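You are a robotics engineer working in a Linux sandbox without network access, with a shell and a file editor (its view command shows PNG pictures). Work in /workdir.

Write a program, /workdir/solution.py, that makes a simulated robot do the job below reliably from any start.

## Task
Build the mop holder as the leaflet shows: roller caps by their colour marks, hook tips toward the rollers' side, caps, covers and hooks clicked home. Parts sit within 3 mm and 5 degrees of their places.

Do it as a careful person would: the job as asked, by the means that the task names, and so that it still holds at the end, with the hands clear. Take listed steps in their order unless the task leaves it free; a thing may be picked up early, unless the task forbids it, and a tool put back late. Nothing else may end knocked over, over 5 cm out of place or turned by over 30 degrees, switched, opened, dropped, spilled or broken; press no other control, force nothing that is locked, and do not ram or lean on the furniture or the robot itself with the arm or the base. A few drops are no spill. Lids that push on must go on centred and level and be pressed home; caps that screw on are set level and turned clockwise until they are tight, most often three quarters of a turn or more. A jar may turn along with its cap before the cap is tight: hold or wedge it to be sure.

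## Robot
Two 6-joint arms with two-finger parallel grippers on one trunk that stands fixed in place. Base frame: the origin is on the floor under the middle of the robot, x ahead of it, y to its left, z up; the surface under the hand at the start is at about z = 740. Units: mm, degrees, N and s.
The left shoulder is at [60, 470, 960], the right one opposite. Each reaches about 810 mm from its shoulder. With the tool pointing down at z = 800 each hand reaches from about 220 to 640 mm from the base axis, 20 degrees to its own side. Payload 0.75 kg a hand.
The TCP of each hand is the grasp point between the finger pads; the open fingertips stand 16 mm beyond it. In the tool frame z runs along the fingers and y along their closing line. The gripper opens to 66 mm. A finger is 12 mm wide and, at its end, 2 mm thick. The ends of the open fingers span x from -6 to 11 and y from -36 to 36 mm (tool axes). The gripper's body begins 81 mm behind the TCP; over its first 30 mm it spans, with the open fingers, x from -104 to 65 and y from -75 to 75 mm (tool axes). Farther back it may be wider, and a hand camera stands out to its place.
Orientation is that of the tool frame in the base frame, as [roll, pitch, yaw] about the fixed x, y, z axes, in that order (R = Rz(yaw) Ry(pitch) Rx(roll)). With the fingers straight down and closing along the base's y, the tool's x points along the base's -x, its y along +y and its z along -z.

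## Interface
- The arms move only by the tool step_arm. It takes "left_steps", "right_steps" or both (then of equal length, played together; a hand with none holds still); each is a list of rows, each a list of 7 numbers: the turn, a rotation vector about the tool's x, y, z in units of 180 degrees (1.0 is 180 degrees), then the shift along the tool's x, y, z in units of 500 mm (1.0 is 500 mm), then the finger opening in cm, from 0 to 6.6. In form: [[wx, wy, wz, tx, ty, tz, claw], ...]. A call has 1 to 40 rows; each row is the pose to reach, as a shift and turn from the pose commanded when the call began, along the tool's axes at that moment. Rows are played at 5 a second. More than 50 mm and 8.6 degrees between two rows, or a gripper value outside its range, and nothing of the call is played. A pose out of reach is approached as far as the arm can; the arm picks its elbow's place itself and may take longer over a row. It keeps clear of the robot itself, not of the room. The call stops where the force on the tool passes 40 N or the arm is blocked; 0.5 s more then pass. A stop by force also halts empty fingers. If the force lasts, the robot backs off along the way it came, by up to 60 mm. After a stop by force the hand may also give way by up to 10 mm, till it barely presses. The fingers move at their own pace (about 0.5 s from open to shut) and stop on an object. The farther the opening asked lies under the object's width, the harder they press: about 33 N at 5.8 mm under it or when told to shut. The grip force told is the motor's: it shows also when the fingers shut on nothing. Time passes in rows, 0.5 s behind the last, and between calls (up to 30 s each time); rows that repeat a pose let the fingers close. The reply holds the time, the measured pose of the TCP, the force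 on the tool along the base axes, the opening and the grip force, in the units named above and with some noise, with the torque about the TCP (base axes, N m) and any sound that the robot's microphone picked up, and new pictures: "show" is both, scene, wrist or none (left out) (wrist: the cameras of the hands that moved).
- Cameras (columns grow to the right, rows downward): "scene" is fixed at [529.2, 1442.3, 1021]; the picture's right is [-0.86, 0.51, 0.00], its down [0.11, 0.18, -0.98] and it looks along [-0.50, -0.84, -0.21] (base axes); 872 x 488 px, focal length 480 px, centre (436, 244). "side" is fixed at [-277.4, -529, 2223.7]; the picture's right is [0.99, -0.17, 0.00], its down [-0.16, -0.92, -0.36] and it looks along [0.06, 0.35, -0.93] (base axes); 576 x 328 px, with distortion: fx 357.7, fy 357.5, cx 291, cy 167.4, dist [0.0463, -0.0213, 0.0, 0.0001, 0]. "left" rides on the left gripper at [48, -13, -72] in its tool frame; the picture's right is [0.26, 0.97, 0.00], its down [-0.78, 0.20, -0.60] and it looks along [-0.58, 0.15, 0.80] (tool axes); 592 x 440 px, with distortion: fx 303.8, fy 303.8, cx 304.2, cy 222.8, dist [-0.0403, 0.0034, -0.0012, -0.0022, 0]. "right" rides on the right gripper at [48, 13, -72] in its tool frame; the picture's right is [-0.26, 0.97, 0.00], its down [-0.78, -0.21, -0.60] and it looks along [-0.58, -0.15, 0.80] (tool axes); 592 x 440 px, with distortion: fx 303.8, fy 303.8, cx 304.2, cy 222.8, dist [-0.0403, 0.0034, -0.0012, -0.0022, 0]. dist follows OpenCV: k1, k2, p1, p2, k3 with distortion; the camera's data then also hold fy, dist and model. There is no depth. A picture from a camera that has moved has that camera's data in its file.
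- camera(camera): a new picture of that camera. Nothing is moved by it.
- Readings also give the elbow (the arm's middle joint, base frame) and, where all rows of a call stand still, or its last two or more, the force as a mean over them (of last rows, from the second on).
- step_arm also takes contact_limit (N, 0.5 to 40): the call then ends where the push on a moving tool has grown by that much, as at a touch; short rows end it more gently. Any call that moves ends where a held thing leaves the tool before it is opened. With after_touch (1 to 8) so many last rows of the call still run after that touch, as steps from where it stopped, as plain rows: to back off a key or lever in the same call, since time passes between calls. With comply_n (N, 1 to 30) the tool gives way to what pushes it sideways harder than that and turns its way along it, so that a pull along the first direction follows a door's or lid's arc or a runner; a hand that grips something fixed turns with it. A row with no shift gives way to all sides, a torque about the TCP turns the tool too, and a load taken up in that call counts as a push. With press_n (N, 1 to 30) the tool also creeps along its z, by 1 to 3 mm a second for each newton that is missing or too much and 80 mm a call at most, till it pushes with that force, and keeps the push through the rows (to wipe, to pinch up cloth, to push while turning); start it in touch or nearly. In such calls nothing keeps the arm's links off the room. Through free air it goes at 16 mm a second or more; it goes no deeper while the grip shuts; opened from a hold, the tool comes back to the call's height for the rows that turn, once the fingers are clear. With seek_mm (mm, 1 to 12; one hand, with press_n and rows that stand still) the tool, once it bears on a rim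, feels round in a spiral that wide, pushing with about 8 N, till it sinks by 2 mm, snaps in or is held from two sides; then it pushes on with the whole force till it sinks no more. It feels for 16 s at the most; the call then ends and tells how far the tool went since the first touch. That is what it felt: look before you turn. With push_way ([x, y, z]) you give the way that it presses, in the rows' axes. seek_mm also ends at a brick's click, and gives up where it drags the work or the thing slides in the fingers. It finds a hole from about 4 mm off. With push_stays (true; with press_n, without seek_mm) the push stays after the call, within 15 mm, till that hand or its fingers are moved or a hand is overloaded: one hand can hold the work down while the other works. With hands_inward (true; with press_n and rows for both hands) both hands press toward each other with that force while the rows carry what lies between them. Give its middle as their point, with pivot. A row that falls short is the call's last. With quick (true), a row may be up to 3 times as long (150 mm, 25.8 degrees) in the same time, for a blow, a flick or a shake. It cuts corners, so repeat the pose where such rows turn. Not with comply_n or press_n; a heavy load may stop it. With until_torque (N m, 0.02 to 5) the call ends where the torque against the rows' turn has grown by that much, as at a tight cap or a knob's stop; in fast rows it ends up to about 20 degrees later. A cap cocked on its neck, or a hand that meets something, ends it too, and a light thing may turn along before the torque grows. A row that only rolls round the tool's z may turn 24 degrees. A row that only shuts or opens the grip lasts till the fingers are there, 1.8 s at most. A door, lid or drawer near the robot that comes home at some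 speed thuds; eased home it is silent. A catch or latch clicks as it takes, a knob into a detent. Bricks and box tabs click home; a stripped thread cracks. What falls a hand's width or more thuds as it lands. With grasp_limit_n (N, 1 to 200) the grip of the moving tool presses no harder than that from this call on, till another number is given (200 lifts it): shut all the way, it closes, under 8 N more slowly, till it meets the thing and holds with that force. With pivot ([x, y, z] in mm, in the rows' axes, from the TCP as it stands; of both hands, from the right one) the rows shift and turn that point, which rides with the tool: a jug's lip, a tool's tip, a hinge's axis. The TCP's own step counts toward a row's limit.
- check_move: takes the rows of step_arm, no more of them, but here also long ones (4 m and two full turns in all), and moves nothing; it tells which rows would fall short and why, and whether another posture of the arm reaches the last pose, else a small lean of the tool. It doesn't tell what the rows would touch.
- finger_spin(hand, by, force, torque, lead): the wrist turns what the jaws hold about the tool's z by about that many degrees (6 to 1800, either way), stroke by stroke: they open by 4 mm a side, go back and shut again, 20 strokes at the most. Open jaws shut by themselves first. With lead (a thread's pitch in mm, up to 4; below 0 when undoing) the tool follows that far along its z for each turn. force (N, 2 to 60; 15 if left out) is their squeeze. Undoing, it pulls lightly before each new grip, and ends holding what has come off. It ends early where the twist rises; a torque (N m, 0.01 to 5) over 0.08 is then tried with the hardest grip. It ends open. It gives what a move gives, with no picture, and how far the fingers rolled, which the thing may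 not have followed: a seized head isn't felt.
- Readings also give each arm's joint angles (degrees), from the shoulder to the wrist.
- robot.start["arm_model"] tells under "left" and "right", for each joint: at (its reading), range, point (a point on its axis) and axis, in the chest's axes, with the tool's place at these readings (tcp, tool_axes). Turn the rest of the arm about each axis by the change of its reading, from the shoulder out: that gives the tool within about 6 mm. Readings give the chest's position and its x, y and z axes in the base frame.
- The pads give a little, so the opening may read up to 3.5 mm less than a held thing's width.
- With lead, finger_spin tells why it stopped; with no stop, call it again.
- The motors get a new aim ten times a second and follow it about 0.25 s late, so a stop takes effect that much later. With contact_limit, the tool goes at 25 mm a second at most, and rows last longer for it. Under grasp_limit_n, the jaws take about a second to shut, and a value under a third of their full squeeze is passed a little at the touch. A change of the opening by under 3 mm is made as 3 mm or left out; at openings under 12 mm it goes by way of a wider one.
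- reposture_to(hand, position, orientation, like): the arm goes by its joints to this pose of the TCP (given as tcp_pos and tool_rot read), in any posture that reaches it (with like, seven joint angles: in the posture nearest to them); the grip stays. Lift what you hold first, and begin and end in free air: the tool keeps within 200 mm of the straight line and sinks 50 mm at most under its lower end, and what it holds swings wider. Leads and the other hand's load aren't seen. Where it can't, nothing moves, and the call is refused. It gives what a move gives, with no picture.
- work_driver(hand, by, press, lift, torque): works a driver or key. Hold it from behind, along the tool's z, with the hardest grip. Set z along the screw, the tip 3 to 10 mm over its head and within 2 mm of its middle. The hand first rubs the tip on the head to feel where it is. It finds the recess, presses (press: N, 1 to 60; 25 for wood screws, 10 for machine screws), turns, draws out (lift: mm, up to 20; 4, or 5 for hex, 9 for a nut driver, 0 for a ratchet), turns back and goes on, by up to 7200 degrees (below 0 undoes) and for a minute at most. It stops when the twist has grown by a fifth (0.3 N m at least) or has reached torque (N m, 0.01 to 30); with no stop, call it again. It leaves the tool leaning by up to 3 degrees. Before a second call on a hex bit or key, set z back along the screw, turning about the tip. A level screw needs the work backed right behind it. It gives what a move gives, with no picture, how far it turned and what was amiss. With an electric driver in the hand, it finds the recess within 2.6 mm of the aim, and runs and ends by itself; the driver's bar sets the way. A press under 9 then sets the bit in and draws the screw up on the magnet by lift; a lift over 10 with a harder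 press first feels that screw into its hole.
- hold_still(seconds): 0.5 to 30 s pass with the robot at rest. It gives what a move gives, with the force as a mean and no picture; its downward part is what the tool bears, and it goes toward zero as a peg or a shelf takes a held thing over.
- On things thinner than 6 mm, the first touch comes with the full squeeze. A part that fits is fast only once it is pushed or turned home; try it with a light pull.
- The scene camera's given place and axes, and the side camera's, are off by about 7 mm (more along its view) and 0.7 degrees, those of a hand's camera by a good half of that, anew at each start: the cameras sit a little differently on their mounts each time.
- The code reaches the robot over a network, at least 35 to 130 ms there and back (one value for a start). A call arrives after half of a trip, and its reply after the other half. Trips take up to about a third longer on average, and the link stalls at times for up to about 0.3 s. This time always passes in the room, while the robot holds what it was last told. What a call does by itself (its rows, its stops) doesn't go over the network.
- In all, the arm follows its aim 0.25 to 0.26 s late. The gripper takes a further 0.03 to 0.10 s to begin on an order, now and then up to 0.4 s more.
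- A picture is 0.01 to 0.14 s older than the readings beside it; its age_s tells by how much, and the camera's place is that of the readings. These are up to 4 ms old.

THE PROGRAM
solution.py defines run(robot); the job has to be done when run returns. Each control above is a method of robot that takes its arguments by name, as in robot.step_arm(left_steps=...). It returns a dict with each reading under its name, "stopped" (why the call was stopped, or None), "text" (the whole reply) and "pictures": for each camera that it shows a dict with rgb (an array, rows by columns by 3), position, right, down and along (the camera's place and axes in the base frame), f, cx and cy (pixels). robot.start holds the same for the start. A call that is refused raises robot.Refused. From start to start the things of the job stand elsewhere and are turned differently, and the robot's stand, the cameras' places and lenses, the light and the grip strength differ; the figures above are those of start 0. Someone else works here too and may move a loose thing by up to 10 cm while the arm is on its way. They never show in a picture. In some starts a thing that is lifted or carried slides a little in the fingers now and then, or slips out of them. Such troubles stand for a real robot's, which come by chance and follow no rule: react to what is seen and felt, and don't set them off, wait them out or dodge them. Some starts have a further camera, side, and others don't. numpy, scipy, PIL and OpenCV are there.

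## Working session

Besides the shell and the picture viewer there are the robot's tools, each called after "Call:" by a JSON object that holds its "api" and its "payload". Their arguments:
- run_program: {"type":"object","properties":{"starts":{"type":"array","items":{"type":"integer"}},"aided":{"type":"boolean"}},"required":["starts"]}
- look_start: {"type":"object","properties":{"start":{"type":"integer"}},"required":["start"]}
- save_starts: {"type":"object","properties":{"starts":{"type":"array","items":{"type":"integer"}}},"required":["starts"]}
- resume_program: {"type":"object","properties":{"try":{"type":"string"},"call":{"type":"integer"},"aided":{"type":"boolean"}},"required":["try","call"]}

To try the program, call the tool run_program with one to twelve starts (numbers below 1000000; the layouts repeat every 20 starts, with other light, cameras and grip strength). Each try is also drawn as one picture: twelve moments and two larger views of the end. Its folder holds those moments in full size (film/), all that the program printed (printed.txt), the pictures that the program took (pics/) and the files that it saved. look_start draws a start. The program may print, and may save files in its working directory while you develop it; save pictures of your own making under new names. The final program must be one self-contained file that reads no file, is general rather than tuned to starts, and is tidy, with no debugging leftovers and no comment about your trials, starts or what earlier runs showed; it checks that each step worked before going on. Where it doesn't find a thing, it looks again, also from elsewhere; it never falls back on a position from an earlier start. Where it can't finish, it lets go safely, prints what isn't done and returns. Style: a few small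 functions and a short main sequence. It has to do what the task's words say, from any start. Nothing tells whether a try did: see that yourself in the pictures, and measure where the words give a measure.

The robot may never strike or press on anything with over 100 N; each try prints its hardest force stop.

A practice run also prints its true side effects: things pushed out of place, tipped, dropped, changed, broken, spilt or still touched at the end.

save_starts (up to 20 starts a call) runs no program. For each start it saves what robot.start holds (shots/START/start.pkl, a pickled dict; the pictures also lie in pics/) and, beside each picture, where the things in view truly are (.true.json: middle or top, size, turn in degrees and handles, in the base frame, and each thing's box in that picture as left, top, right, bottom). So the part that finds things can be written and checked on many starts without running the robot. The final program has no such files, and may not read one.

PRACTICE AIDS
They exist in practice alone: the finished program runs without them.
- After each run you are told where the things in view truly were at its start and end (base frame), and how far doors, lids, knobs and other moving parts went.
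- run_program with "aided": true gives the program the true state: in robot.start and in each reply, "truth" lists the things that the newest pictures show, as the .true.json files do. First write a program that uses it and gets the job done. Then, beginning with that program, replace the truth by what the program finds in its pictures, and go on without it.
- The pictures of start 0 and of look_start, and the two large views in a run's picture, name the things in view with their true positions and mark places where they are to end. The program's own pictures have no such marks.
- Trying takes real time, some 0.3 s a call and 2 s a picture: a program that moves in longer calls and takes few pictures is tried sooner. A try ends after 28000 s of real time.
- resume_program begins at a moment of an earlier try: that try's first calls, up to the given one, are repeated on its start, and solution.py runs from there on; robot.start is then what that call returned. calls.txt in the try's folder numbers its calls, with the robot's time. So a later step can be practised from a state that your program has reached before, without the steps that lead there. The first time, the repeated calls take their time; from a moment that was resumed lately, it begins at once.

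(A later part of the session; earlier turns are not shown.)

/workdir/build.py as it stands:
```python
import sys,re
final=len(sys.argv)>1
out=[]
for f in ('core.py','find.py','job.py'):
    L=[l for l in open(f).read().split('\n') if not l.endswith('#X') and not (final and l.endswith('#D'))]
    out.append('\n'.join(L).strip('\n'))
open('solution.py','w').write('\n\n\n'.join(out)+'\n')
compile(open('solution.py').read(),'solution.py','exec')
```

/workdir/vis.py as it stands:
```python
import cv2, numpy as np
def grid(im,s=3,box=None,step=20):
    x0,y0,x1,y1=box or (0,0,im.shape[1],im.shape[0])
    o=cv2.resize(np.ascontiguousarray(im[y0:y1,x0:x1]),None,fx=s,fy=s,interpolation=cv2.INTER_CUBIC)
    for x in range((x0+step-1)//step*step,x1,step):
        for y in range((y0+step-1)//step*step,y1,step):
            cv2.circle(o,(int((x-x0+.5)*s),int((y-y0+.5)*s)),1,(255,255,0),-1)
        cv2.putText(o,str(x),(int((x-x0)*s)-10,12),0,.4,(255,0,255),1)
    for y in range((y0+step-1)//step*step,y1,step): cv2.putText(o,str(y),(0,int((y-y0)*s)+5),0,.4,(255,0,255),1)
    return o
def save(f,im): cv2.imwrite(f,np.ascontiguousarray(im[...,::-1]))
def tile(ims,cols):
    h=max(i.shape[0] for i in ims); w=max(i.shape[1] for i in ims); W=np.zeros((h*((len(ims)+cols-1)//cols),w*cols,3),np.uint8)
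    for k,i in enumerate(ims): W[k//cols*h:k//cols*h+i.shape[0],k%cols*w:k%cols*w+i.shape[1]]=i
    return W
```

Call:
{"api": "run_program", "payload": {"starts": [2000,2001,2002,2003,2004,2005,2006,2007,2008,2009,2010,2011]}}

```text
start 2000: the program ran to its end; ended at 1269 s after 963 calls; force stops 0; side effects: none; picture: runs/046_start2000/film.png
truly, at the start (base frame, mm): mop holder plate middle [427.0, -80.0, 763.0], turned -94.0 degrees; rubber roller middle [290.0, 325.0, 756.0], turned 90.0 degrees; rubber roller middle [290.0, 275.0, 756.0], turned 90.0 degrees; rubber roller middle [290.0, 225.0, 756.0], turned 90.0 degrees; rubber roller middle [365.0, 343.0, 756.0], turned 143.0 degrees; rubber roller middle [335.0, 276.0, 756.0], turned 8.0 degrees; rubber roller middle [350.0, 225.0, 756.0], turned 90.0 degrees; spirit level middle [444.0, -529.0, 747.0], turned 176.0 degrees; red roller cap middle [490.0, 325.0, 752.0], turned 90.0 degrees; red roller cap middle [430.0, 325.0, 752.0], turned 90.0 degrees; blue roller cap middle [495.0, 176.0, 748.0], turned 105.0 degrees; blue roller cap middle [400.0, 213.0, 752.0], turned -95.0 degrees; green roller cap middle [524.0, 270.0, 752.0], turned -152.0 degrees; green roller cap middle [430.0, 275.0, 752.0], turned 90.0 degrees; cloth hook middle [310.0, -377.0, 755.0], turned -173.0 degrees; cloth hook middle [297.0, -437.0, 755.0], turned -122.0 degrees
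truly, at the end (base frame, mm): mop holder plate middle [370.0, -75.0, 763.0], turned -89.0 degrees; rubber roller middle [385.0, -215.0, 764.0], turned 54.0 degrees; rubber roller middle [384.0, -165.0, 764.0], turned 77.0 degrees; rubber roller middle [379.0, 65.0, 764.0], turned 91.0 degrees; rubber roller middle [382.0, -50.0, 764.0], turned 10.0 degrees; rubber roller middle [383.0, -99.0, 764.0], turned -136.0 degrees; rubber roller middle [380.0, 15.0, 764.0], turned 77.0 degrees; spirit level middle [396.0, -132.0, 759.0], turned -89.0 degrees; red roller cap middle [379.0, 65.0, 784.0], turned 62.0 degrees; red roller cap middle [380.0, 15.0, 784.0], turned 47.0 degrees; blue roller cap middle [382.0, -50.0, 784.0], turned 136.0 degrees; blue roller cap middle [383.0, -100.0, 784.0], turned 148.0 degrees; green roller cap middle [386.0, -215.0, 784.0], turned 150.0 degrees; green roller cap middle [384.0, -165.0, 784.0], turned 47.0 degrees; cloth hook middle [348.0, -248.0, 774.0], turned -90.0 degrees; cloth hook middle [345.0, -133.0, 774.0], turned -89.0 degrees

start 2001: the program ran to its end; ended at 1054 s after 859 calls; force stops 0; side effects: none; picture: runs/046_start2001/film.png
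truly, at the start (base frame, mm): mop holder plate middle [548.0, 14.0, 763.0], turned -100.0 degrees; rubber roller middle [319.0, 407.0, 756.0], turned 63.0 degrees; rubber roller middle [340.0, 350.0, 756.0], turned 97.0 degrees; rubber roller middle [346.0, 301.0, 756.0], turned 97.0 degrees; rubber roller middle [422.0, 408.0, 756.0], turned 103.0 degrees; rubber roller middle [400.0, 358.0, 756.0], turned 97.0 degrees; rubber roller middle [406.0, 308.0, 756.0], turned 97.0 degrees; spirit level middle [535.0, -268.0, 751.0], turned -19.0 degrees; red roller cap middle [533.0, 424.0, 752.0], turned 97.0 degrees; red roller cap middle [473.0, 417.0, 752.0], turned 97.0 degrees; blue roller cap middle [511.0, 330.0, 752.0], turned -149.0 degrees; blue roller cap middle [466.0, 306.0, 752.0], turned 162.0 degrees; green roller cap middle [566.0, 383.0, 752.0], turned -136.0 degrees; green roller cap middle [482.0, 381.0, 752.0], turned -160.0 degrees; cloth hook middle [330.0, -292.0, 766.0], turned -82.0 degrees; cloth hook middle [333.0, -372.0, 766.0], turned -98.0 degrees
truly, at the end (base frame, mm): mop holder plate middle [378.0, 12.0, 763.0], turned -89.0 degrees; rubber roller middle [391.0, -128.0, 764.0], turned 82.0 degrees; rubber roller middle [391.0, -78.0, 764.0], turned -80.0 degrees; rubber roller middle [390.0, -13.0, 764.0], turned -7.0 degrees; rubber roller middle [389.0, 152.0, 764.0], turned 60.0 degrees; rubber roller middle [389.0, 102.0, 764.0], turned 69.0 degrees; rubber roller middle [390.0, 37.0, 764.0], turned 69.0 degrees; spirit level middle [403.0, -46.0, 759.0], turned 90.0 degrees; red roller cap middle [389.0, 102.0, 784.0], turned 53.0 degrees; red roller cap middle [389.0, 152.0, 784.0], turned 55.0 degrees; blue roller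 cap middle [390.0, 37.0, 784.0], turned -179.0 degrees; blue roller cap middle [390.0, -13.0, 784.0], turned 179.0 degrees; green roller cap middle [391.0, -78.0, 784.0], turned 121.0 degrees; green roller cap middle [391.0, -128.0, 784.0], turned 126.0 degrees; cloth hook middle [350.0, 184.0, 774.0], turned -88.0 degrees; cloth hook middle [351.0, 69.0, 774.0], turned -91.0 degrees

start 2002: the program ran to its end; ended at 1240 s after 943 calls; force stops 0; side effects: none; picture: runs/046_start2002/film.png
truly, at the start (base frame, mm): mop holder plate middle [475.0, -92.0, 763.0], turned -78.0 degrees; rubber roller middle [316.0, 311.0, 756.0], turned -2.0 degrees; rubber roller middle [339.0, 267.0, 756.0], turned 96.0 degrees; rubber roller middle [323.0, 198.0, 756.0], turned 37.0 degrees; rubber roller middle [393.0, 323.0, 756.0], turned 96.0 degrees; rubber roller middle [399.0, 273.0, 756.0], turned 96.0 degrees; rubber roller middle [404.0, 224.0, 756.0], turned 96.0 degrees; spirit level middle [535.0, -503.0, 751.0], turned -94.0 degrees; red roller cap middle [550.0, 323.0, 752.0], turned -148.0 degrees; red roller cap middle [473.0, 332.0, 752.0], turned 96.0 degrees; blue roller cap middle [543.0, 239.0, 752.0], turned 96.0 degrees; blue roller cap middle [441.0, 243.0, 752.0], turned -2.0 degrees; green roller cap middle [580.0, 276.0, 752.0], turned 97.0 degrees; green roller cap middle [478.0, 282.0, 752.0], turned 96.0 degrees; cloth hook middle [340.0, -397.0, 755.0], turned 21.0 degrees; cloth hook middle [350.0, -453.0, 755.0], turned -149.0 degrees
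truly, at the end (base frame, mm): mop holder plate middle [380.0, -64.0, 763.0], turned -89.0 degrees; rubber roller middle [395.0, -154.0, 764.0], turned -60.0 degrees; rubber roller middle [388.0, 76.0, 764.0], turned 82.0 degrees; rubber roller middle [396.0, -204.0, 764.0], turned -168.0 degrees; rubber roller middle [393.0, -89.0, 764.0], turned -52.0 degrees; rubber roller middle [392.0, -39.0, 764.0], turned 8.0 degrees; rubber roller middle [390.0, 26.0, 764.0], turned 68.0 degrees; spirit level middle [406.0, -121.0, 759.0], turned -88.0 degrees; red roller cap middle [389.0, 76.0, 784.0], turned -177.0 degrees; red roller cap middle [390.0, 26.0, 784.0], turned 7.0 degrees; blue roller cap middle [392.0, -39.0, 784.0], turned 51.0 degrees; blue roller cap middle [393.0, -89.0, 784.0], turned -106.0 degrees; green roller cap middle [396.0, -204.0, 784.0], turned 38.0 degrees; green roller cap middle [395.0, -154.0, 784.0], turned 37.0 degrees; cloth hook middle [349.0, 108.0, 774.0], turned -88.0 degrees; cloth hook middle [358.0, -237.0, 774.0], turned -90.0 degrees

start 2003: the program ran to its end; ended at 1196 s after 953 calls; force stops 0; side effects: none; picture: runs/046_start2003/film.png
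truly, at the start (base frame, mm): mop holder plate middle [491.0, -85.0, 763.0], turned 65.0 degrees; rubber roller middle [333.0, 314.0, 756.0], turned 91.0 degrees; rubber roller middle [334.0, 264.0, 756.0], turned 91.0 degrees; rubber roller middle [312.0, 207.0, 756.0], turned 156.0 degrees; rubber roller middle [421.0, 320.0, 756.0], turned 64.0 degrees; rubber roller middle [394.0, 264.0, 756.0], turned 91.0 degrees; rubber roller middle [430.0, 213.0, 756.0], turned -13.0 degrees; spirit level middle [539.0, -507.0, 751.0], turned 179.0 degrees; red roller cap middle [575.0, 329.0, 752.0], turned 44.0 degrees; red roller cap middle [501.0, 327.0, 752.0], turned -108.0 degrees; blue roller cap middle [573.0, 217.0, 752.0], turned 85.0 degrees; blue roller cap middle [474.0, 215.0, 752.0], turned 91.0 degrees; green roller cap middle [562.0, 264.0, 752.0], turned -114.0 degrees; green roller cap middle [474.0, 265.0, 752.0], turned 91.0 degrees; cloth hook middle [372.0, -371.0, 755.0], turned 81.0 degrees; cloth hook middle [380.0, -472.0, 755.0], turned -18.0 degrees
truly, at the end (base frame, mm): mop holder plate middle [379.0, -84.0, 763.0], turned 91.0 degrees; rubber roller middle [363.0, 56.0, 764.0], turned 62.0 degrees; rubber roller middle [365.0, 6.0, 764.0], turned -162.0 degrees; rubber roller middle [367.0, -59.0, 764.0], turned 82.0 degrees; rubber roller middle [367.0, -109.0, 764.0], turned -70.0 degrees; rubber roller middle [371.0, -224.0, 764.0], turned 32.0 degrees; rubber roller middle [369.0, -174.0, 764.0], turned -56.0 degrees; spirit level middle [354.0, -27.0, 759.0], turned -89.0 degrees; red roller cap middle [369.0, -174.0, 784.0], turned 1.0 degrees; red roller cap middle [370.0, -224.0, 784.0], turned -121.0 degrees; blue roller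 cap middle [368.0, -109.0, 784.0], turned 11.0 degrees; blue roller cap middle [366.0, -59.0, 784.0], turned 17.0 degrees; green roller cap middle [365.0, 6.0, 784.0], turned -158.0 degrees; green roller cap middle [363.0, 56.0, 784.0], turned 62.0 degrees; cloth hook middle [404.0, -26.0, 774.0], turned 92.0 degrees; cloth hook middle [410.0, -255.0, 774.0], turned 90.0 degrees

start 2004: the program ran to its end; ended at 1231 s after 954 calls; force stops 0; side effects: none; picture: runs/046_start2004/film.png
truly, at the start (base frame, mm): mop holder plate middle [553.0, -15.0, 763.0], turned 89.0 degrees; rubber roller middle [362.0, 371.0, 756.0], turned 172.0 degrees; rubber roller middle [380.0, 322.0, 756.0], turned 95.0 degrees; rubber roller middle [385.0, 272.0, 756.0], turned 95.0 degrees; rubber roller middle [436.0, 377.0, 756.0], turned 95.0 degrees; rubber roller middle [452.0, 328.0, 756.0], turned 57.0 degrees; rubber roller middle [445.0, 278.0, 756.0], turned 95.0 degrees; spirit level middle [376.0, -481.0, 747.0], turned -19.0 degrees; red roller cap middle [575.0, 390.0, 752.0], turned 95.0 degrees; red roller cap middle [515.0, 384.0, 752.0], turned 95.0 degrees; blue roller cap middle [626.0, 325.0, 752.0], turned -54.0 degrees; blue roller cap middle [524.0, 285.0, 752.0], turned 95.0 degrees; green roller cap middle [580.0, 340.0, 752.0], turned 95.0 degrees; green roller cap middle [542.0, 334.0, 752.0], turned 162.0 degrees; cloth hook middle [396.0, -335.0, 766.0], turned -84.0 degrees; cloth hook middle [396.0, -415.0, 766.0], turned -100.0 degrees
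truly, at the end (base frame, mm): mop holder plate middle [431.0, -24.0, 763.0], turned 91.0 degrees; rubber roller middle [418.0, 116.0, 764.0], turned 142.0 degrees; rubber roller middle [419.0, 65.0, 764.0], turned 35.0 degrees; rubber roller middle [419.0, 0.0, 764.0], turned 20.0 degrees; rubber roller middle [420.0, -50.0, 764.0], turned -54.0 degrees; rubber roller middle [420.0, -115.0, 764.0], turned -1.0 degrees; rubber roller middle [421.0, -164.0, 764.0], turned 36.0 degrees; spirit level middle [407.0, 32.0, 759.0], turned -89.0 degrees; red roller cap middle [421.0, -165.0, 784.0], turned 6.0 degrees; red roller cap middle [420.0, -115.0, 784.0], turned 35.0 degrees; blue roller cap middle [420.0, -50.0, 784.0], turned -128.0 degrees; blue roller cap middle [419.0, 0.0, 784.0], turned 2.0 degrees; green roller cap middle [418.0, 115.0, 784.0], turned 65.0 degrees; green roller cap middle [419.0, 65.0, 784.0], turned 133.0 degrees; cloth hook middle [460.0, -197.0, 774.0], turned 91.0 degrees; cloth hook middle [459.0, -82.0, 774.0], turned 90.0 degrees

start 2005: the program ran to its end; ended at 1326 s after 1072 calls; force stops 0; side effects: none; picture: runs/046_start2005/film.png
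truly, at the start (base frame, mm): mop holder plate middle [500.0, -80.0, 763.0], turned -89.0 degrees; rubber roller middle [340.0, 325.0, 756.0], turned 90.0 degrees; rubber roller middle [340.0, 275.0, 756.0], turned 90.0 degrees; rubber roller middle [296.0, 103.0, 752.0], turned 53.0 degrees; rubber roller middle [400.0, 325.0, 756.0], turned 90.0 degrees; rubber roller middle [400.0, 275.0, 756.0], turned 90.0 degrees; rubber roller middle [400.0, 225.0, 756.0], turned 90.0 degrees; spirit level middle [541.0, -456.0, 751.0], turned -28.0 degrees; red roller cap middle [530.0, 336.0, 752.0], turned 68.0 degrees; red roller cap middle [480.0, 325.0, 752.0], turned 90.0 degrees; blue roller cap middle [540.0, 225.0, 752.0], turned 90.0 degrees; blue roller cap middle [492.0, 173.0, 748.0], turned -108.0 degrees; green roller cap middle [586.0, 246.0, 752.0], turned -21.0 degrees; green roller cap middle [448.0, 288.0, 752.0], turned 11.0 degrees; cloth hook middle [341.0, -378.0, 755.0], turned 1.0 degrees; cloth hook middle [371.0, -491.0, 755.0], turned -28.0 degrees
truly, at the end (base frame, mm): mop holder plate middle [384.0, -83.0, 763.0], turned -90.0 degrees; rubber roller middle [395.0, -172.0, 764.0], turned 45.0 degrees; rubber roller middle [395.0, -222.0, 764.0], turned 30.0 degrees; rubber roller middle [397.0, 58.0, 764.0], turned 68.0 degrees; rubber roller middle [396.0, -108.0, 764.0], turned 59.0 degrees; rubber roller middle [396.0, -58.0, 764.0], turned 0.0 degrees; rubber roller middle [396.0, 7.0, 764.0], turned 60.0 degrees; spirit level middle [407.0, -141.0, 759.0], turned 90.0 degrees; red roller cap middle [396.0, 7.0, 784.0], turned 69.0 degrees; red roller cap middle [397.0, 57.0, 784.0], turned 60.0 degrees; blue roller cap middle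 [395.0, -108.0, 784.0], turned 44.0 degrees; blue roller cap middle [396.0, -58.0, 784.0], turned -92.0 degrees; green roller cap middle [395.0, -223.0, 784.0], turned -112.0 degrees; green roller cap middle [395.0, -173.0, 784.0], turned -34.0 degrees; cloth hook middle [356.0, -255.0, 774.0], turned -91.0 degrees; cloth hook middle [358.0, 90.0, 774.0], turned -90.0 degrees

start 2006: the program ran to its end; ended at 1105 s after 862 calls; force stops 0; side effects: none; picture: runs/046_start2006/film.png
truly, at the start (base frame, mm): mop holder plate middle [441.0, 31.0, 763.0], turned 91.0 degrees; rubber roller middle [307.0, 440.0, 756.0], turned 84.0 degrees; rubber roller middle [302.0, 390.0, 756.0], turned 84.0 degrees; rubber roller middle [297.0, 340.0, 756.0], turned 84.0 degrees; rubber roller middle [367.0, 434.0, 756.0], turned 84.0 degrees; rubber roller middle [362.0, 384.0, 756.0], turned 84.0 degrees; rubber roller middle [357.0, 334.0, 756.0], turned 84.0 degrees; spirit level middle [482.0, -291.0, 751.0], turned 18.0 degrees; red roller cap middle [463.0, 428.0, 752.0], turned -18.0 degrees; red roller cap middle [411.0, 422.0, 752.0], turned -91.0 degrees; blue roller cap middle [496.0, 321.0, 752.0], turned 84.0 degrees; blue roller cap middle [437.0, 327.0, 752.0], turned 84.0 degrees; green roller cap middle [543.0, 372.0, 752.0], turned -76.0 degrees; green roller cap middle [441.0, 376.0, 752.0], turned 84.0 degrees; cloth hook middle [310.0, -261.0, 755.0], turned 178.0 degrees; cloth hook middle [304.0, -342.0, 755.0], turned 167.0 degrees
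truly, at the end (base frame, mm): mop holder plate middle [373.0, 38.0, 763.0], turned 87.0 degrees; rubber roller middle [365.0, 128.0, 764.0], turned 21.0 degrees; rubber roller middle [362.0, 63.0, 764.0], turned 37.0 degrees; rubber roller middle [367.0, 179.0, 764.0], turned 22.0 degrees; rubber roller middle [360.0, 14.0, 764.0], turned 97.0 degrees; rubber roller middle [356.0, -52.0, 764.0], turned 141.0 degrees; rubber roller middle [354.0, -101.0, 764.0], turned 156.0 degrees; red roller cap middle [354.0, -101.0, 784.0], turned 23.0 degrees; red roller cap middle [356.0, -52.0, 784.0], turned -64.0 degrees; blue roller cap middle [362.0, 63.0, 784.0], turned 37.0 degrees; blue roller cap middle [360.0, 13.0, 784.0], turned 52.0 degrees; green roller cap middle [365.0, 128.0, 784.0], turned -110.0 degrees; cloth hook middle [408.0, 209.0, 774.0], turned 86.0 degrees; cloth hook middle [402.0, 94.0, 774.0], turned 87.0 degrees; cloth hook middle [391.0, -136.0, 774.0], turned 86.0 degrees; cloth hook middle [397.0, -21.0, 774.0], turned 87.0 degrees

start 2007: the program ran to its end; ended at 1236 s after 961 calls; force stops 0; side effects: none; picture: runs/046_start2007/film.png
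truly, at the start (base frame, mm): mop holder plate middle [573.0, 14.0, 763.0], turned -105.0 degrees; rubber roller middle [375.0, 429.0, 756.0], turned 90.0 degrees; rubber roller middle [375.0, 379.0, 756.0], turned 90.0 degrees; rubber roller middle [366.0, 276.0, 752.0], turned 57.0 degrees; rubber roller middle [435.0, 429.0, 756.0], turned 90.0 degrees; rubber roller middle [435.0, 379.0, 756.0], turned 90.0 degrees; rubber roller middle [441.0, 337.0, 756.0], turned 176.0 degrees; spirit level middle [600.0, -275.0, 751.0], turned 15.0 degrees; red roller cap middle [568.0, 450.0, 752.0], turned 179.0 degrees; red roller cap middle [515.0, 429.0, 752.0], turned 90.0 degrees; blue roller cap middle [610.0, 329.0, 752.0], turned 118.0 degrees; blue roller cap middle [499.0, 339.0, 752.0], turned -100.0 degrees; green roller cap middle [617.0, 385.0, 752.0], turned 97.0 degrees; green roller cap middle [515.0, 379.0, 752.0], turned 90.0 degrees; cloth hook middle [415.0, -321.0, 755.0], turned 141.0 degrees; cloth hook middle [378.0, -392.0, 755.0], turned -174.0 degrees
truly, at the end (base frame, mm): mop holder plate middle [418.0, 32.0, 763.0], turned -88.0 degrees; rubber roller middle [428.0, 122.0, 764.0], turned 61.0 degrees; rubber roller middle [426.0, 173.0, 764.0], turned 61.0 degrees; rubber roller middle [434.0, -107.0, 764.0], turned 59.0 degrees; rubber roller middle [432.0, -57.0, 764.0], turned 16.0 degrees; rubber roller middle [430.0, 58.0, 764.0], turned 61.0 degrees; rubber roller middle [431.0, 8.0, 764.0], turned 87.0 degrees; spirit level middle [444.0, -24.0, 759.0], turned 92.0 degrees; red roller cap middle [428.0, 123.0, 784.0], turned 44.0 degrees; red roller cap middle [426.0, 173.0, 784.0], turned 46.0 degrees; blue roller cap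 middle [429.0, 58.0, 784.0], turned 89.0 degrees; blue roller cap middle [431.0, 8.0, 784.0], turned -99.0 degrees; green roller cap middle [433.0, -57.0, 784.0], turned 23.0 degrees; green roller cap middle [434.0, -107.0, 784.0], turned 31.0 degrees; cloth hook middle [386.0, 204.0, 774.0], turned -88.0 degrees; cloth hook middle [396.0, -141.0, 774.0], turned -90.0 degrees

start 2008: the program ran to its end; ended at 1276 s after 968 calls; force stops 0; side effects: none; picture: runs/046_start2008/film.png
truly, at the start (base frame, mm): mop holder plate middle [458.0, 36.0, 763.0], turned -118.0 degrees; rubber roller middle [313.0, 436.0, 756.0], turned -16.0 degrees; rubber roller middle [324.0, 384.0, 756.0], turned 89.0 degrees; rubber roller middle [350.0, 319.0, 756.0], turned -116.0 degrees; rubber roller middle [385.0, 433.0, 756.0], turned 89.0 degrees; rubber roller middle [420.0, 384.0, 756.0], turned 173.0 degrees; rubber roller middle [404.0, 330.0, 756.0], turned -40.0 degrees; spirit level middle [462.0, -433.0, 747.0], turned 148.0 degrees; red roller cap middle [565.0, 424.0, 752.0], turned 0.0 degrees; red roller cap middle [465.0, 432.0, 752.0], turned 89.0 degrees; blue roller cap middle [523.0, 332.0, 752.0], turned 89.0 degrees; blue roller cap middle [484.0, 311.0, 752.0], turned -93.0 degrees; green roller cap middle [524.0, 382.0, 752.0], turned 89.0 degrees; green roller cap middle [464.0, 382.0, 752.0], turned 89.0 degrees; cloth hook middle [348.0, -257.0, 755.0], turned 10.0 degrees; cloth hook middle [345.0, -400.0, 755.0], turned 35.0 degrees
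truly, at the end (base frame, mm): mop holder plate middle [379.0, 26.0, 763.0], turned -88.0 degrees; rubber roller middle [394.0, -63.0, 764.0], turned 167.0 degrees; rubber roller middle [396.0, -114.0, 764.0], turned 31.0 degrees; rubber roller middle [392.0, 1.0, 764.0], turned -70.0 degrees; rubber roller middle [388.0, 116.0, 764.0], turned 70.0 degrees; rubber roller middle [391.0, 51.0, 764.0], turned 144.0 degrees; rubber roller middle [386.0, 167.0, 764.0], turned -64.0 degrees; spirit level middle [406.0, -30.0, 759.0], turned -88.0 degrees; red roller cap middle [386.0, 166.0, 784.0], turned -42.0 degrees; red roller cap middle [388.0, 116.0, 784.0], turned 46.0 degrees; blue roller cap middle [390.0, 51.0, 784.0], turned 61.0 degrees; blue roller cap middle [392.0, 1.0, 784.0], turned -61.0 degrees; green roller cap middle [394.0, -64.0, 784.0], turned -14.0 degrees; green roller cap middle [396.0, -114.0, 784.0], turned 31.0 degrees; cloth hook middle [359.0, -147.0, 774.0], turned -88.0 degrees; cloth hook middle [354.0, -32.0, 774.0], turned -88.0 degrees

start 2009: the program ran to its end; ended at 1406 s after 1073 calls; force stops 0; side effects: none; picture: runs/046_start2009/film.png
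truly, at the start (base frame, mm): mop holder plate middle [533.0, -82.0, 763.0], turned -97.0 degrees; rubber roller middle [326.0, 337.0, 756.0], turned 91.0 degrees; rubber roller middle [326.0, 287.0, 756.0], turned 91.0 degrees; rubber roller middle [327.0, 237.0, 756.0], turned 91.0 degrees; rubber roller middle [394.0, 330.0, 756.0], turned -169.0 degrees; rubber roller middle [388.0, 269.0, 756.0], turned -18.0 degrees; rubber roller middle [361.0, 174.0, 752.0], turned -14.0 degrees; spirit level middle [529.0, -464.0, 751.0], turned 63.0 degrees; red roller cap middle [526.0, 339.0, 752.0], turned 91.0 degrees; red roller cap middle [466.0, 338.0, 752.0], turned 91.0 degrees; blue roller cap middle [569.0, 255.0, 752.0], turned 135.0 degrees; blue roller cap middle [494.0, 185.0, 748.0], turned 54.0 degrees; green roller cap middle [526.0, 289.0, 752.0], turned 91.0 degrees; green roller cap middle [466.0, 288.0, 752.0], turned 91.0 degrees; cloth hook middle [369.0, -389.0, 755.0], turned 39.0 degrees; cloth hook middle [352.0, -535.0, 751.0], turned -168.0 degrees
truly, at the end (base frame, mm): mop holder plate middle [376.0, -67.0, 763.0], turned -90.0 degrees; rubber roller middle [390.0, -207.0, 764.0], turned 15.0 degrees; rubber roller middle [389.0, -157.0, 764.0], turned 45.0 degrees; rubber roller middle [389.0, -91.0, 764.0], turned -44.0 degrees; rubber roller middle [388.0, 73.0, 764.0], turned 161.0 degrees; rubber roller middle [388.0, -41.0, 764.0], turned -108.0 degrees; rubber roller middle [388.0, 23.0, 764.0], turned 1.0 degrees; spirit level middle [401.0, -124.0, 759.0], turned 90.0 degrees; red roller cap middle [388.0, 23.0, 784.0], turned 60.0 degrees; red roller cap middle [388.0, 73.0, 784.0], turned 61.0 degrees; blue roller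 cap middle [389.0, -92.0, 784.0], turned 61.0 degrees; blue roller cap middle [388.0, -42.0, 784.0], turned -5.0 degrees; green roller cap middle [389.0, -157.0, 784.0], turned 32.0 degrees; green roller cap middle [389.0, -207.0, 784.0], turned 18.0 degrees; cloth hook middle [349.0, 106.0, 774.0], turned -89.0 degrees; cloth hook middle [351.0, -239.0, 774.0], turned -91.0 degrees

start 2010: the program ran to its end; ended at 1297 s after 1012 calls; force stops 0; side effects: none; picture: runs/046_start2010/film.png
truly, at the start (base frame, mm): mop holder plate middle [550.0, -15.0, 763.0], turned 78.0 degrees; rubber roller middle [409.0, 386.0, 756.0], turned 91.0 degrees; rubber roller middle [410.0, 336.0, 756.0], turned 91.0 degrees; rubber roller middle [410.0, 286.0, 756.0], turned 91.0 degrees; rubber roller middle [469.0, 387.0, 756.0], turned 91.0 degrees; rubber roller middle [470.0, 337.0, 756.0], turned 91.0 degrees; rubber roller middle [470.0, 287.0, 756.0], turned 91.0 degrees; spirit level middle [382.0, -369.0, 751.0], turned 142.0 degrees; red roller cap middle [593.0, 392.0, 752.0], turned -112.0 degrees; red roller cap middle [528.0, 408.0, 752.0], turned 72.0 degrees; blue roller cap middle [632.0, 277.0, 752.0], turned -40.0 degrees; blue roller cap middle [573.0, 288.0, 752.0], turned -14.0 degrees; green roller cap middle [610.0, 339.0, 752.0], turned 91.0 degrees; green roller cap middle [531.0, 329.0, 752.0], turned 137.0 degrees; cloth hook middle [446.0, -320.0, 755.0], turned -56.0 degrees; cloth hook middle [373.0, -428.0, 755.0], turned 107.0 degrees
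truly, at the end (base frame, mm): mop holder plate middle [447.0, -21.0, 763.0], turned 90.0 degrees; rubber roller middle [435.0, 69.0, 764.0], turned 47.0 degrees; rubber roller middle [435.0, 119.0, 764.0], turned 61.0 degrees; rubber roller middle [435.0, 4.0, 764.0], turned 143.0 degrees; rubber roller middle [435.0, -46.0, 764.0], turned 137.0 degrees; rubber roller middle [435.0, -161.0, 764.0], turned 31.0 degrees; rubber roller middle [434.0, -110.0, 764.0], turned 29.0 degrees; spirit level middle [422.0, 37.0, 759.0], turned 90.0 degrees; red roller cap middle [434.0, -161.0, 784.0], turned -157.0 degrees; red roller cap middle [434.0, -111.0, 784.0], turned -95.0 degrees; blue roller cap middle [434.0, -46.0, 784.0], turned -54.0 degrees; blue roller cap middle [435.0, 4.0, 784.0], turned -29.0 degrees; green roller cap middle [435.0, 69.0, 784.0], turned 61.0 degrees; green roller cap middle [435.0, 119.0, 784.0], turned 107.0 degrees; cloth hook middle [473.0, -78.0, 774.0], turned 90.0 degrees; cloth hook middle [473.0, 152.0, 774.0], turned 91.0 degrees

start 2011: the program ran to its end; ended at 1362 s after 1018 calls; force stops 4, the hardest at 44 N; side effects: none; picture: runs/046_start2011/film.png
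truly, at the start (base frame, mm): mop holder plate middle [435.0, -35.0, 763.0], turned -84.0 degrees; rubber roller middle [302.0, 397.0, 756.0], turned -26.0 degrees; rubber roller middle [313.0, 335.0, 756.0], turned 92.0 degrees; rubber roller middle [344.0, 273.0, 756.0], turned 117.0 degrees; rubber roller middle [404.0, 388.0, 756.0], turned -24.0 degrees; rubber roller middle [373.0, 337.0, 756.0], turned 92.0 degrees; rubber roller middle [405.0, 284.0, 756.0], turned -175.0 degrees; spirit level middle [384.0, -309.0, 751.0], turned -20.0 degrees; red roller cap middle [512.0, 391.0, 752.0], turned 92.0 degrees; red roller cap middle [452.0, 389.0, 752.0], turned 92.0 degrees; blue roller cap middle [497.0, 243.0, 748.0], turned -38.0 degrees; blue roller cap middle [455.0, 289.0, 752.0], turned 92.0 degrees; green roller cap middle [513.0, 341.0, 752.0], turned 92.0 degrees; green roller cap middle [453.0, 339.0, 752.0], turned 92.0 degrees; cloth hook middle [296.0, -335.0, 766.0], turned -84.0 degrees; cloth hook middle [296.0, -415.0, 766.0], turned -100.0 degrees
truly, at the end (base frame, mm): mop holder plate middle [370.0, -18.0, 763.0], turned -92.0 degrees; rubber roller middle [376.0, -159.0, 764.0], turned 17.0 degrees; rubber roller middle [378.0, -109.0, 764.0], turned 30.0 degrees; rubber roller middle [382.0, 7.0, 764.0], turned 160.0 degrees; rubber roller middle [381.0, -43.0, 764.0], turned 19.0 degrees; rubber roller middle [387.0, 122.0, 764.0], turned 75.0 degrees; rubber roller middle [385.0, 72.0, 764.0], turned 153.0 degrees; red roller cap middle [385.0, 71.0, 784.0], turned 45.0 degrees; red roller cap middle [387.0, 121.0, 784.0], turned 59.0 degrees; blue roller cap middle [381.0, -44.0, 784.0], turned 170.0 degrees; blue roller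 cap middle [383.0, 6.0, 784.0], turned 45.0 degrees; green roller cap middle [378.0, -108.0, 784.0], turned 106.0 degrees; green roller cap middle [376.0, -158.0, 784.0], turned 15.0 degrees; cloth hook middle [349.0, 155.0, 774.0], turned -92.0 degrees; cloth hook middle [344.0, 40.0, 775.0], turned 178.0 degrees; cloth hook middle [341.0, -75.0, 774.0], turned -93.0 degrees
Not done: a hook did not click home
```

```bash
cd /workdir && cat /tmp/seq.py /tmp/last.py; R=runs/046_start2011; ls $R; grep -n "reposture" $R/calls.txt | cut -c1-150; ls $R/pics | tail -70 | tr '\n' ' '; for d in runs/046*; do echo $d $(cat $d/printed.txt | wc -c) $(grep -c reposture $d/calls.txt); done
```

```text
import sys, glob, os, cv2, numpy as np
ims=[]
for a in sys.argv[2:]:
    if 'start' in a: d='runs/'+a; continue
    lo,hi=map(int,(a.split('-')+[a])[:2])
    for f in sorted(glob.glob(d+'/pics/*.png'), key=lambda f:int(os.path.basename(f).split('_')[0])):
        if lo<=int(os.path.basename(f).split('_')[0])<=hi and ('left' in f or 'right' in f):
            im=cv2.resize((255*(cv2.imread(f)/255.)**.8).astype(np.uint8),(296,220),interpolation=cv2.INTER_AREA)
            cv2.putText(im,d[-4:]+' '+os.path.basename(f)[:-4],(3,14),0,.45,(0,255,255),1); ims.append(im)
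ims+=[ims[0]*0]*(-len(ims)%6)
cv2.imwrite(sys.argv[1],np.vstack([np.hstack(ims[k:k+6]) for k in range(0,len(ims),6)]))
import sys, glob, os, cv2, numpy as np
rows=[]
for d in sys.argv[2:]:
    fs=sorted(glob.glob(d+'/pics/*.png'), key=lambda f:int(os.path.basename(f).split('_')[0]))
    fs=[f for f in fs if 'left' in f or 'right' in f]
    n=[int(os.path.basename(f).split('_')[0]) for f in fs]
    fs=[f for f,a,b in zip(fs[1:],n,n[1:]) if b-a>=17][-6:]
    row=[]
    for f in fs:
        im=cv2.imread(f)[:300,90:494]
        im=cv2.resize((255*(im/255.)**.75).astype(np.uint8),(296,220),interpolation=cv2.INTER_AREA)
        cv2.putText(im,d[-4:]+' '+os.path.basename(f)[:-4],(3,14),0,.45,(0,255,255),1); row.append(im)
    rows.append(np.hstack(row))
cv2.imwrite(sys.argv[1],np.vstack(rows))
calls.txt
film
film.png
pics
printed.txt
solution.py
1:1 0.8 s reposture_to
2:2 1.7 s reposture_to
720:720 954.7 s reposture_to
736:736 974.7 s reposture_to
753:753 996.1 s reposture_to
769:769 1015.6 s reposture_to
677_right.json 677_right.png 689_right.json 689_right.png 693_left.json 693_left.png 701_left.json 701_left.png 727_left.json 727_left.png 728_right.json 728_right.png 740_right.json 740_right.png 762_right.json 762_right.png 765_left.json 765_left.png 781_left.json 781_left.png 783_left.json 783_left.png 797_left.json 797_left.png 799_left.json 799_left.png 815_left.json 815_left.png 817_left.json 817_left.png 831_left.json 831_left.png 834_right.json 834_right.png 841_right.json 841_right.png 853_right.json 853_right.png 856_right.json 856_right.png 862_right.json 862_right.png 884_right.json 884_right.png 887_right.json 887_right.png 898_right.json 898_right.png 910_right.json 910_right.png 913_right.json 913_right.png 921_right.json 921_right.png 933_right.json 933_right.png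 937_right.json 937_right.png 944_right.json 944_right.png 967_right.json 967_right.png 969_right.json 969_right.png 986_right.json 986_right.png 988_right.json 988_right.png 996_right.json 996_right.png runs/046_start2000 0 2
runs/046_start2001 0 2
runs/046_start2002 0 2
runs/046_start2003 0 2
runs/046_start2004 0 2
runs/046_start2005 0 2
runs/046_start2006 0 2
runs/046_start2007 0 2
runs/046_start2008 0 2
runs/046_start2009 0 2
runs/046_start2010 0 2
runs/046_start2011 36 6
```

```bash
cd /workdir && python3 /tmp/seq.py v/a.png 046_start2011 560-835; sed -n 690,790p runs/046_start2011/calls.txt | tr '\n' ';' | cut -c1-2500
```

```text
690 914.2 s step_arm;691 915.0 s step_arm;692 915.9 s step_arm;693 916.7 s step_arm;694 917.5 s step_arm;695 918.4 s step_arm;696 919.2 s step_arm;697 920.0 s step_arm;698 920.8 s step_arm;699 922.5 s step_arm;700 924.1 s step_arm;701 925.8 s step_arm;702 927.4 s step_arm;703 929.0 s step_arm;704 930.5 s step_arm;705 932.5 s step_arm;706 933.7 s step_arm;707 933.9 s camera;708 938.1 s step_arm;709 941.3 s step_arm;710 941.4 s camera;711 943.3 s step_arm;712 945.1 s step_arm;713 945.9 s step_arm;714 946.8 s step_arm;715 947.6 s step_arm;716 949.2 s step_arm;717 950.9 s step_arm;718 952.5 s step_arm;719 953.8 s step_arm;720 954.7 s reposture_to;721 956.3 s step_arm;722 957.4 s step_arm;723 959.4 s step_arm;724 960.8 s step_arm;725 960.9 s camera;726 962.5 s step_arm;727 962.6 s camera;728 964.2 s step_arm;729 966.0 s step_arm;730 966.9 s step_arm;731 967.8 s step_arm;732 969.4 s step_arm;733 971.0 s step_arm;734 972.7 s step_arm;735 973.9 s step_arm;736 974.7 s reposture_to;737 976.3 s step_arm;738 977.4 s step_arm;739 979.5 s step_arm;740 980.9 s step_arm;741 981.0 s camera;742 982.7 s step_arm;743 982.8 s camera;744 984.5 s step_arm;745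 986.3 s step_arm;746 987.2 s step_arm;747 988.0 s step_arm;748 989.0 s step_arm;749 990.6 s step_arm;750 992.2 s step_arm;751 994.0 s step_arm;752 995.2 s step_arm;753 996.1 s reposture_to;754 997.7 s step_arm;755 998.7 s step_arm;756 1000.8 s step_arm;757 1002.0 s step_arm;758 1002.1 s camera;759 1003.7 s step_arm;760 1003.9 s camera;761 1005.4 s step_arm;762 1007.2 s step_arm;763 1008.0 s step_arm;764 1008.9 s step_arm;765 1009.7 s step_arm;766 1011.3 s step_arm;767 1013.0 s step_arm;768 1014.8 s step_arm;769 1015.6 s reposture_to;770 1017.2 s step_arm;771 1018.3 s step_arm;772 1020.3 s step_arm;773 1021.7 s step_arm;774 1021.9 s camera;775 1026.8 s step_arm;776 1031.8 s step_arm;777 1031.9 s camera;778 1034.4 s step_arm;779 1036.0 s step_arm;780 1036.9 s step_arm;781 1038.1 s step_arm;782 1039.8 s step_arm;783 1045.6 s step_arm;784 1045.7 s camera;785 1046.6 s step_arm;786 1047.4 s step_arm;787 1048.3 s step_arm;788 1049.1 s step_arm;789 1050.0 s step_arm;790 1050.9 s step_arm;
```

View /workdir/v/a.png

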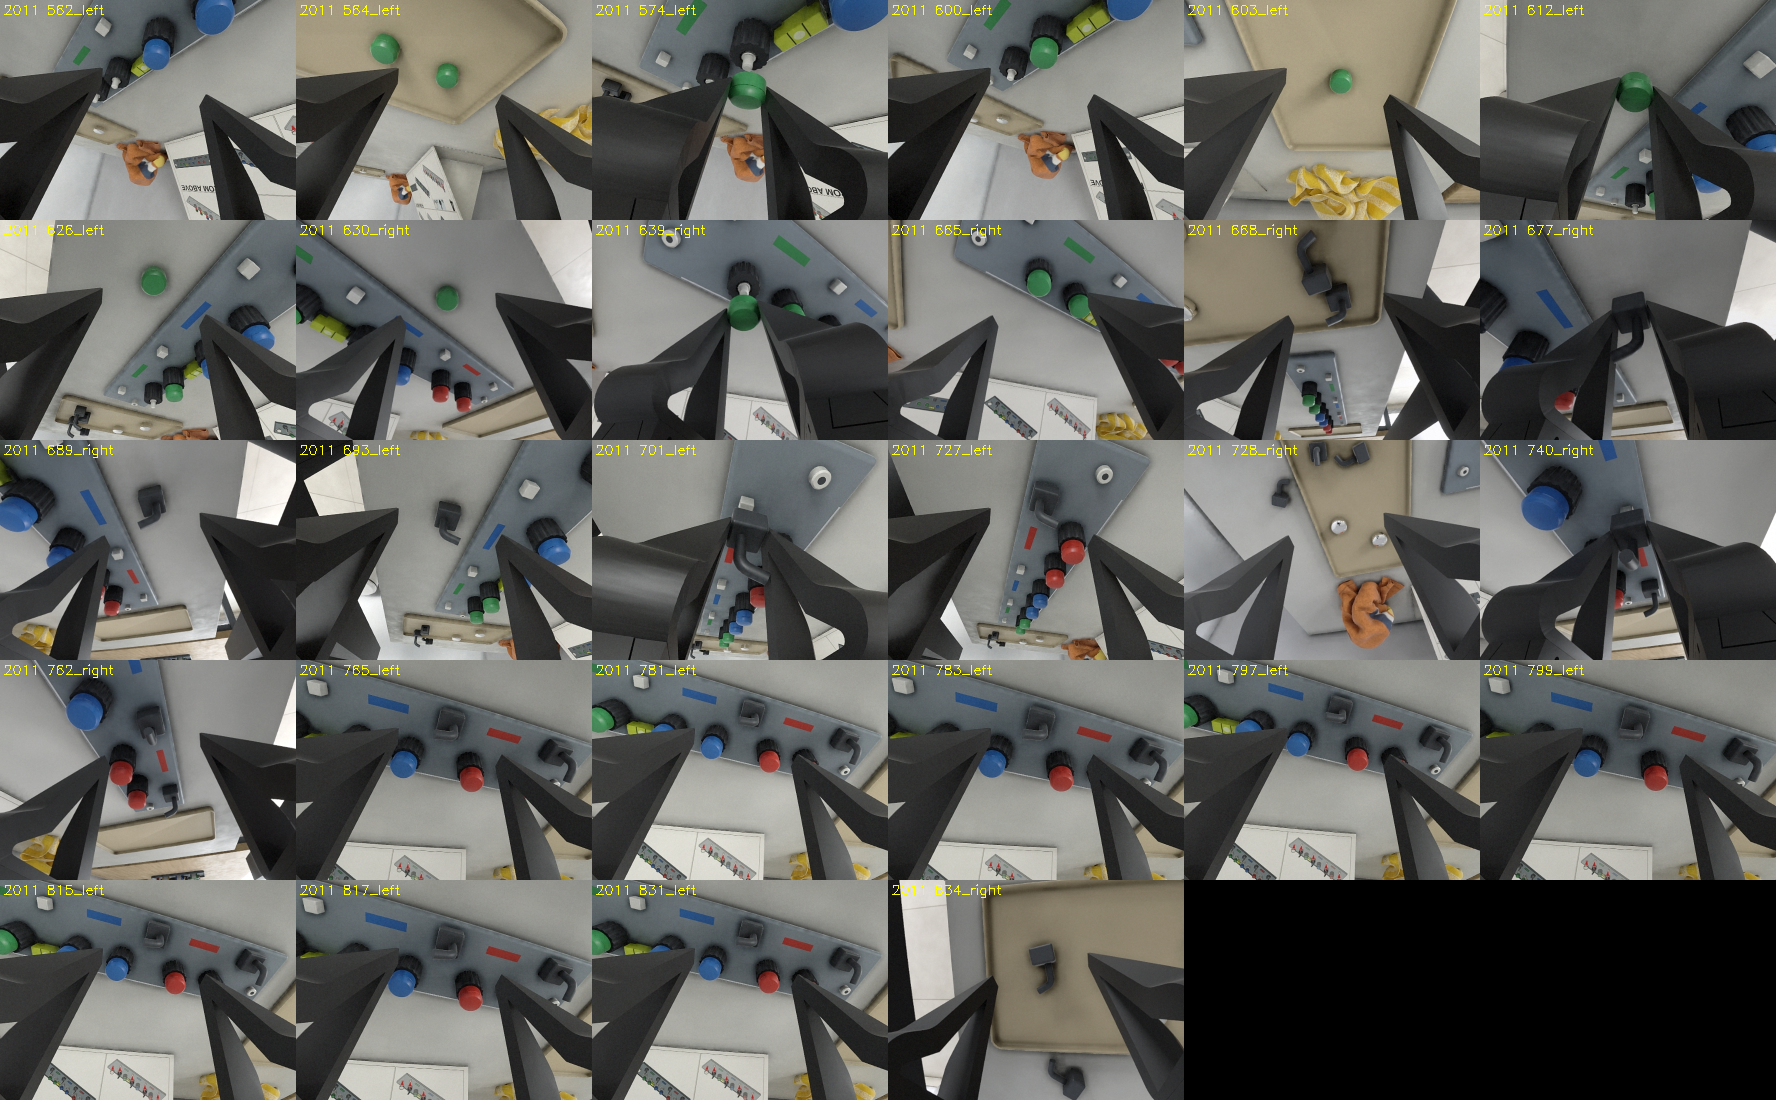

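```bash
cd /workdir && python3 - <<'E'
import cv2, numpy as np
d='runs/046_start2011/pics/'
ims=[cv2.imread(d+n+'.png') for n in ('728_right','740_right','762_right')]
ims=[(255*(i/255.)**.7).astype(np.uint8) for i in ims]
cv2.imwrite('v/a.png',np.hstack(ims))
E
cat runs/046_start2011/pics/728_right.json; echo; sed -n 660,690p runs/046_start2011/calls.txt | tr '\n' ';'; cat off.py | head -50; cat dbg.py
```

```text
{"position": [286.6, -388.3, 993.4], "right": [0.268, 0.9633, 0.017], "down": [0.7628, -0.2229, 0.6069], "along": [0.5884, -0.1496, -0.7946], "f": 303.8, "cx": 304.2, "cy": 222.8, "fy": 303.8, "dist": [-0.0403, 0.0034, -0.0012, -0.0022, 0], "model": "radial", "age_s": 0.041}
660 866.2 s step_arm;661 867.1 s step_arm;662 867.9 s step_arm;663 868.7 s step_arm;664 869.9 s step_arm;665 870.7 s step_arm;666 872.4 s step_arm;667 874.0 s step_arm;668 875.6 s step_arm;669 877.3 s step_arm;670 879.0 s step_arm;671 881.0 s step_arm;672 882.3 s step_arm;673 882.4 s camera;674 884.6 s camera;675 890.0 s step_arm;676 897.1 s step_arm;677 897.9 s step_arm;678 898.8 s step_arm;679 900.4 s step_arm;680 901.3 s step_arm;681 902.1 s step_arm;682 903.3 s step_arm;683 905.0 s step_arm;684 909.4 s step_arm;685 909.5 s camera;686 910.9 s step_arm;687 911.7 s step_arm;688 912.5 s step_arm;689 913.4 s step_arm;690 914.2 s step_arm;"""offline helpers: rebuild views from packs; python3 off.py RUN key key ... -> v/a.png"""
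import pickle, glob, sys
from core import *
from dbg import *
class FakeArm:
    def __init__(s,p): s.p=p; s.mount=p['mount']; s.cast=p.get('cast',np.array([0,-.02])); s.side=p['side']; s.sign=1 if s.side=='left' else -1
    def pose(s,q=None,errors=None): return s.p['cam']@inv(s.mount)
def mk(p):
    if p['rgb'].ndim<3: p['rgb']=cv2.imdecode(p['rgb'],1)
    v=View(p); v.arm=FakeArm(p); v.q=p['q']; v.opening=p['opening']; v.pk=p
    a=object.__new__(Arm); a.mount=p['mount']; a.width=p['opening']; a.load=None; a.q=p['q']
    v.hidden=a.view(p).hidden; return v
def load(run): return pickle.load(open(glob.glob(f'/workdir/runs/{run}/log.pkl')[0],'rb'))
def get(run,*tags): return [mk(s) for t,s in load(run)[1] if not tags or t in tags]
def shown(p,s=1,box=None):
    if p['rgb'].ndim<3: p['rgb']=cv2.imdecode(p['rgb'],1)
    o=cv2.resize((255*(p['rgb']/255.)**.8).astype(np.uint8),None,fx=s,fy=s,interpolation=cv2.INTER_CUBIC)
    for uv,good in p.get('fits',[]):
        for u,g in zip(uv,good): cv2.circle(o,tuple(np.round((u+.5)*s-.5).astype(int)),0 if s<2 else 1,(255,255,0) if g else (255,0,255),-1)
    return o if box is None else o[int(box[1]*s):int(box[3]*s),int(box[0]*s):int(box[2]*s)].copy()
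if __name__=='__main__':
    ims=[]; S=None; s=1; box=None
    for a in sys.argv[1:]:
        if 'start' in a: S=load(a)[1]
        elif a=='z': s=2; box=(150,40,450,300)
        else:
            lo,hi=(a.split('-')+[a])[:2]
            for k,p in S:
                if int(lo)<=k<=int(hi): o=shown(p,s,box); cv2.putText(o,str(k),(4,16),0,.6,(0,255,255),2); ims.append(o)
    o=tile(ims,3 if len(ims)<10 else 4 if len(ims)<17 else 6); k=min(1,1800/o.shape[1])
    save('/workdir/v/a.png',cv2.resize(o,None,fx=k,fy=k,interpolation=cv2.INTER_AREA))
import pickle, time, numpy as np, cv2
from vis import *
np.set_printoptions(precision=1,suppress=True,linewidth=190)
class D: robot=None; shots=[]; ims={}; lines=[]; views=[]
class Rec:
    """wraps the robot and counts calls"""
    def __init__(s,robot): s.r=robot; s.start=robot.start; s.Refused=robot.Refused; s.n=0; s.log=[]; s.pics=0; D.robot=s
    def __getattr__(s,n):
        def f(**kw):
            r=getattr(s.r,n)(**kw); s.n+=1; s.pics+=n=='camera'; s.last=r
            if 'truth' in r and r['truth']: s.truth=r['truth']
            s.log.append((n,kw,{k:v for k,v in r.items() if k not in('pictures','truth')})); return r
        return f
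def say(*a):
    a=['%.1f'%x if isinstance(x,(float,np.floating)) else x for x in a]
    line='%4d '%(D.robot.n if D.robot else 0)+' '.join(map(str,a))
    if D.robot:
        with open('log.txt','a') as f: f.write(line+'\n')
def drawfit(v,fit,s=2,box=None,o=None):
    if o is None: o=cv2.resize(v.rgb,None,fx=s,fy=s,interpolation=cv2.INTER_CUBIC)
    if hasattr(fit,'dbg'):
        for p,g in zip(fit.dbg[0],fit.dbg[4]): cv2.circle(o,tuple(np.round((p+.5)*s-.5).astype(int)),0 if s==1 else 1,(255,255,0) if g else (255,0,255),-1)
    if box: o=o[box[1]*s:box[3]*s,box[0]*s:box[2]*s]
    return o
def pack(v):
    return dict(rgb=v.rgb,f=v.f,cx=v.centre[0],cy=v.centre[1],dist=v.dist,q=v.q,side=v.arm.side,opening=v.opening,mount=v.arm.mount.copy(),cam=v.camera(),cast=v.arm.cast,errors=v.arm.errors.copy())
def note(v,*fits,**extra):
    """remember a view with the fits drawn on it"""
    if not D.robot: return
    if not hasattr(v,'key'):
        v.key=D.robot.n; p=pack(v); p['rgb']=cv2.imencode('.png',v.rgb)[1]; p['fits']=[]; v.pk=p; D.shots.append((v.key,p))
    v.pk['fits']+=[(f.dbg[0].astype(np.float32),f.dbg[4]) for f in fits if hasattr(f,'dbg')]; v.pk.update(extra); v.pk['cam']=v.camera()
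def dump():
    pickle.dump((D.robot.log,D.shots,None),open('log.pkl','wb'))
```

View /workdir/v/a.png

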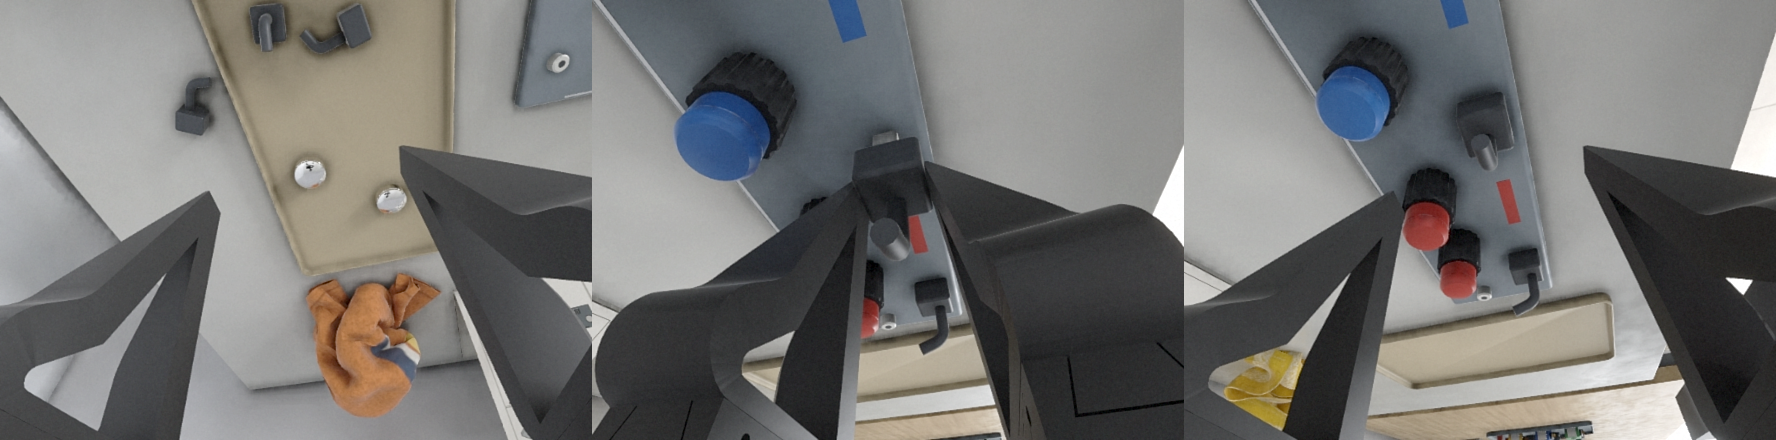

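```bash
cd /workdir && python3 build.py
```

```text
(no output)
```

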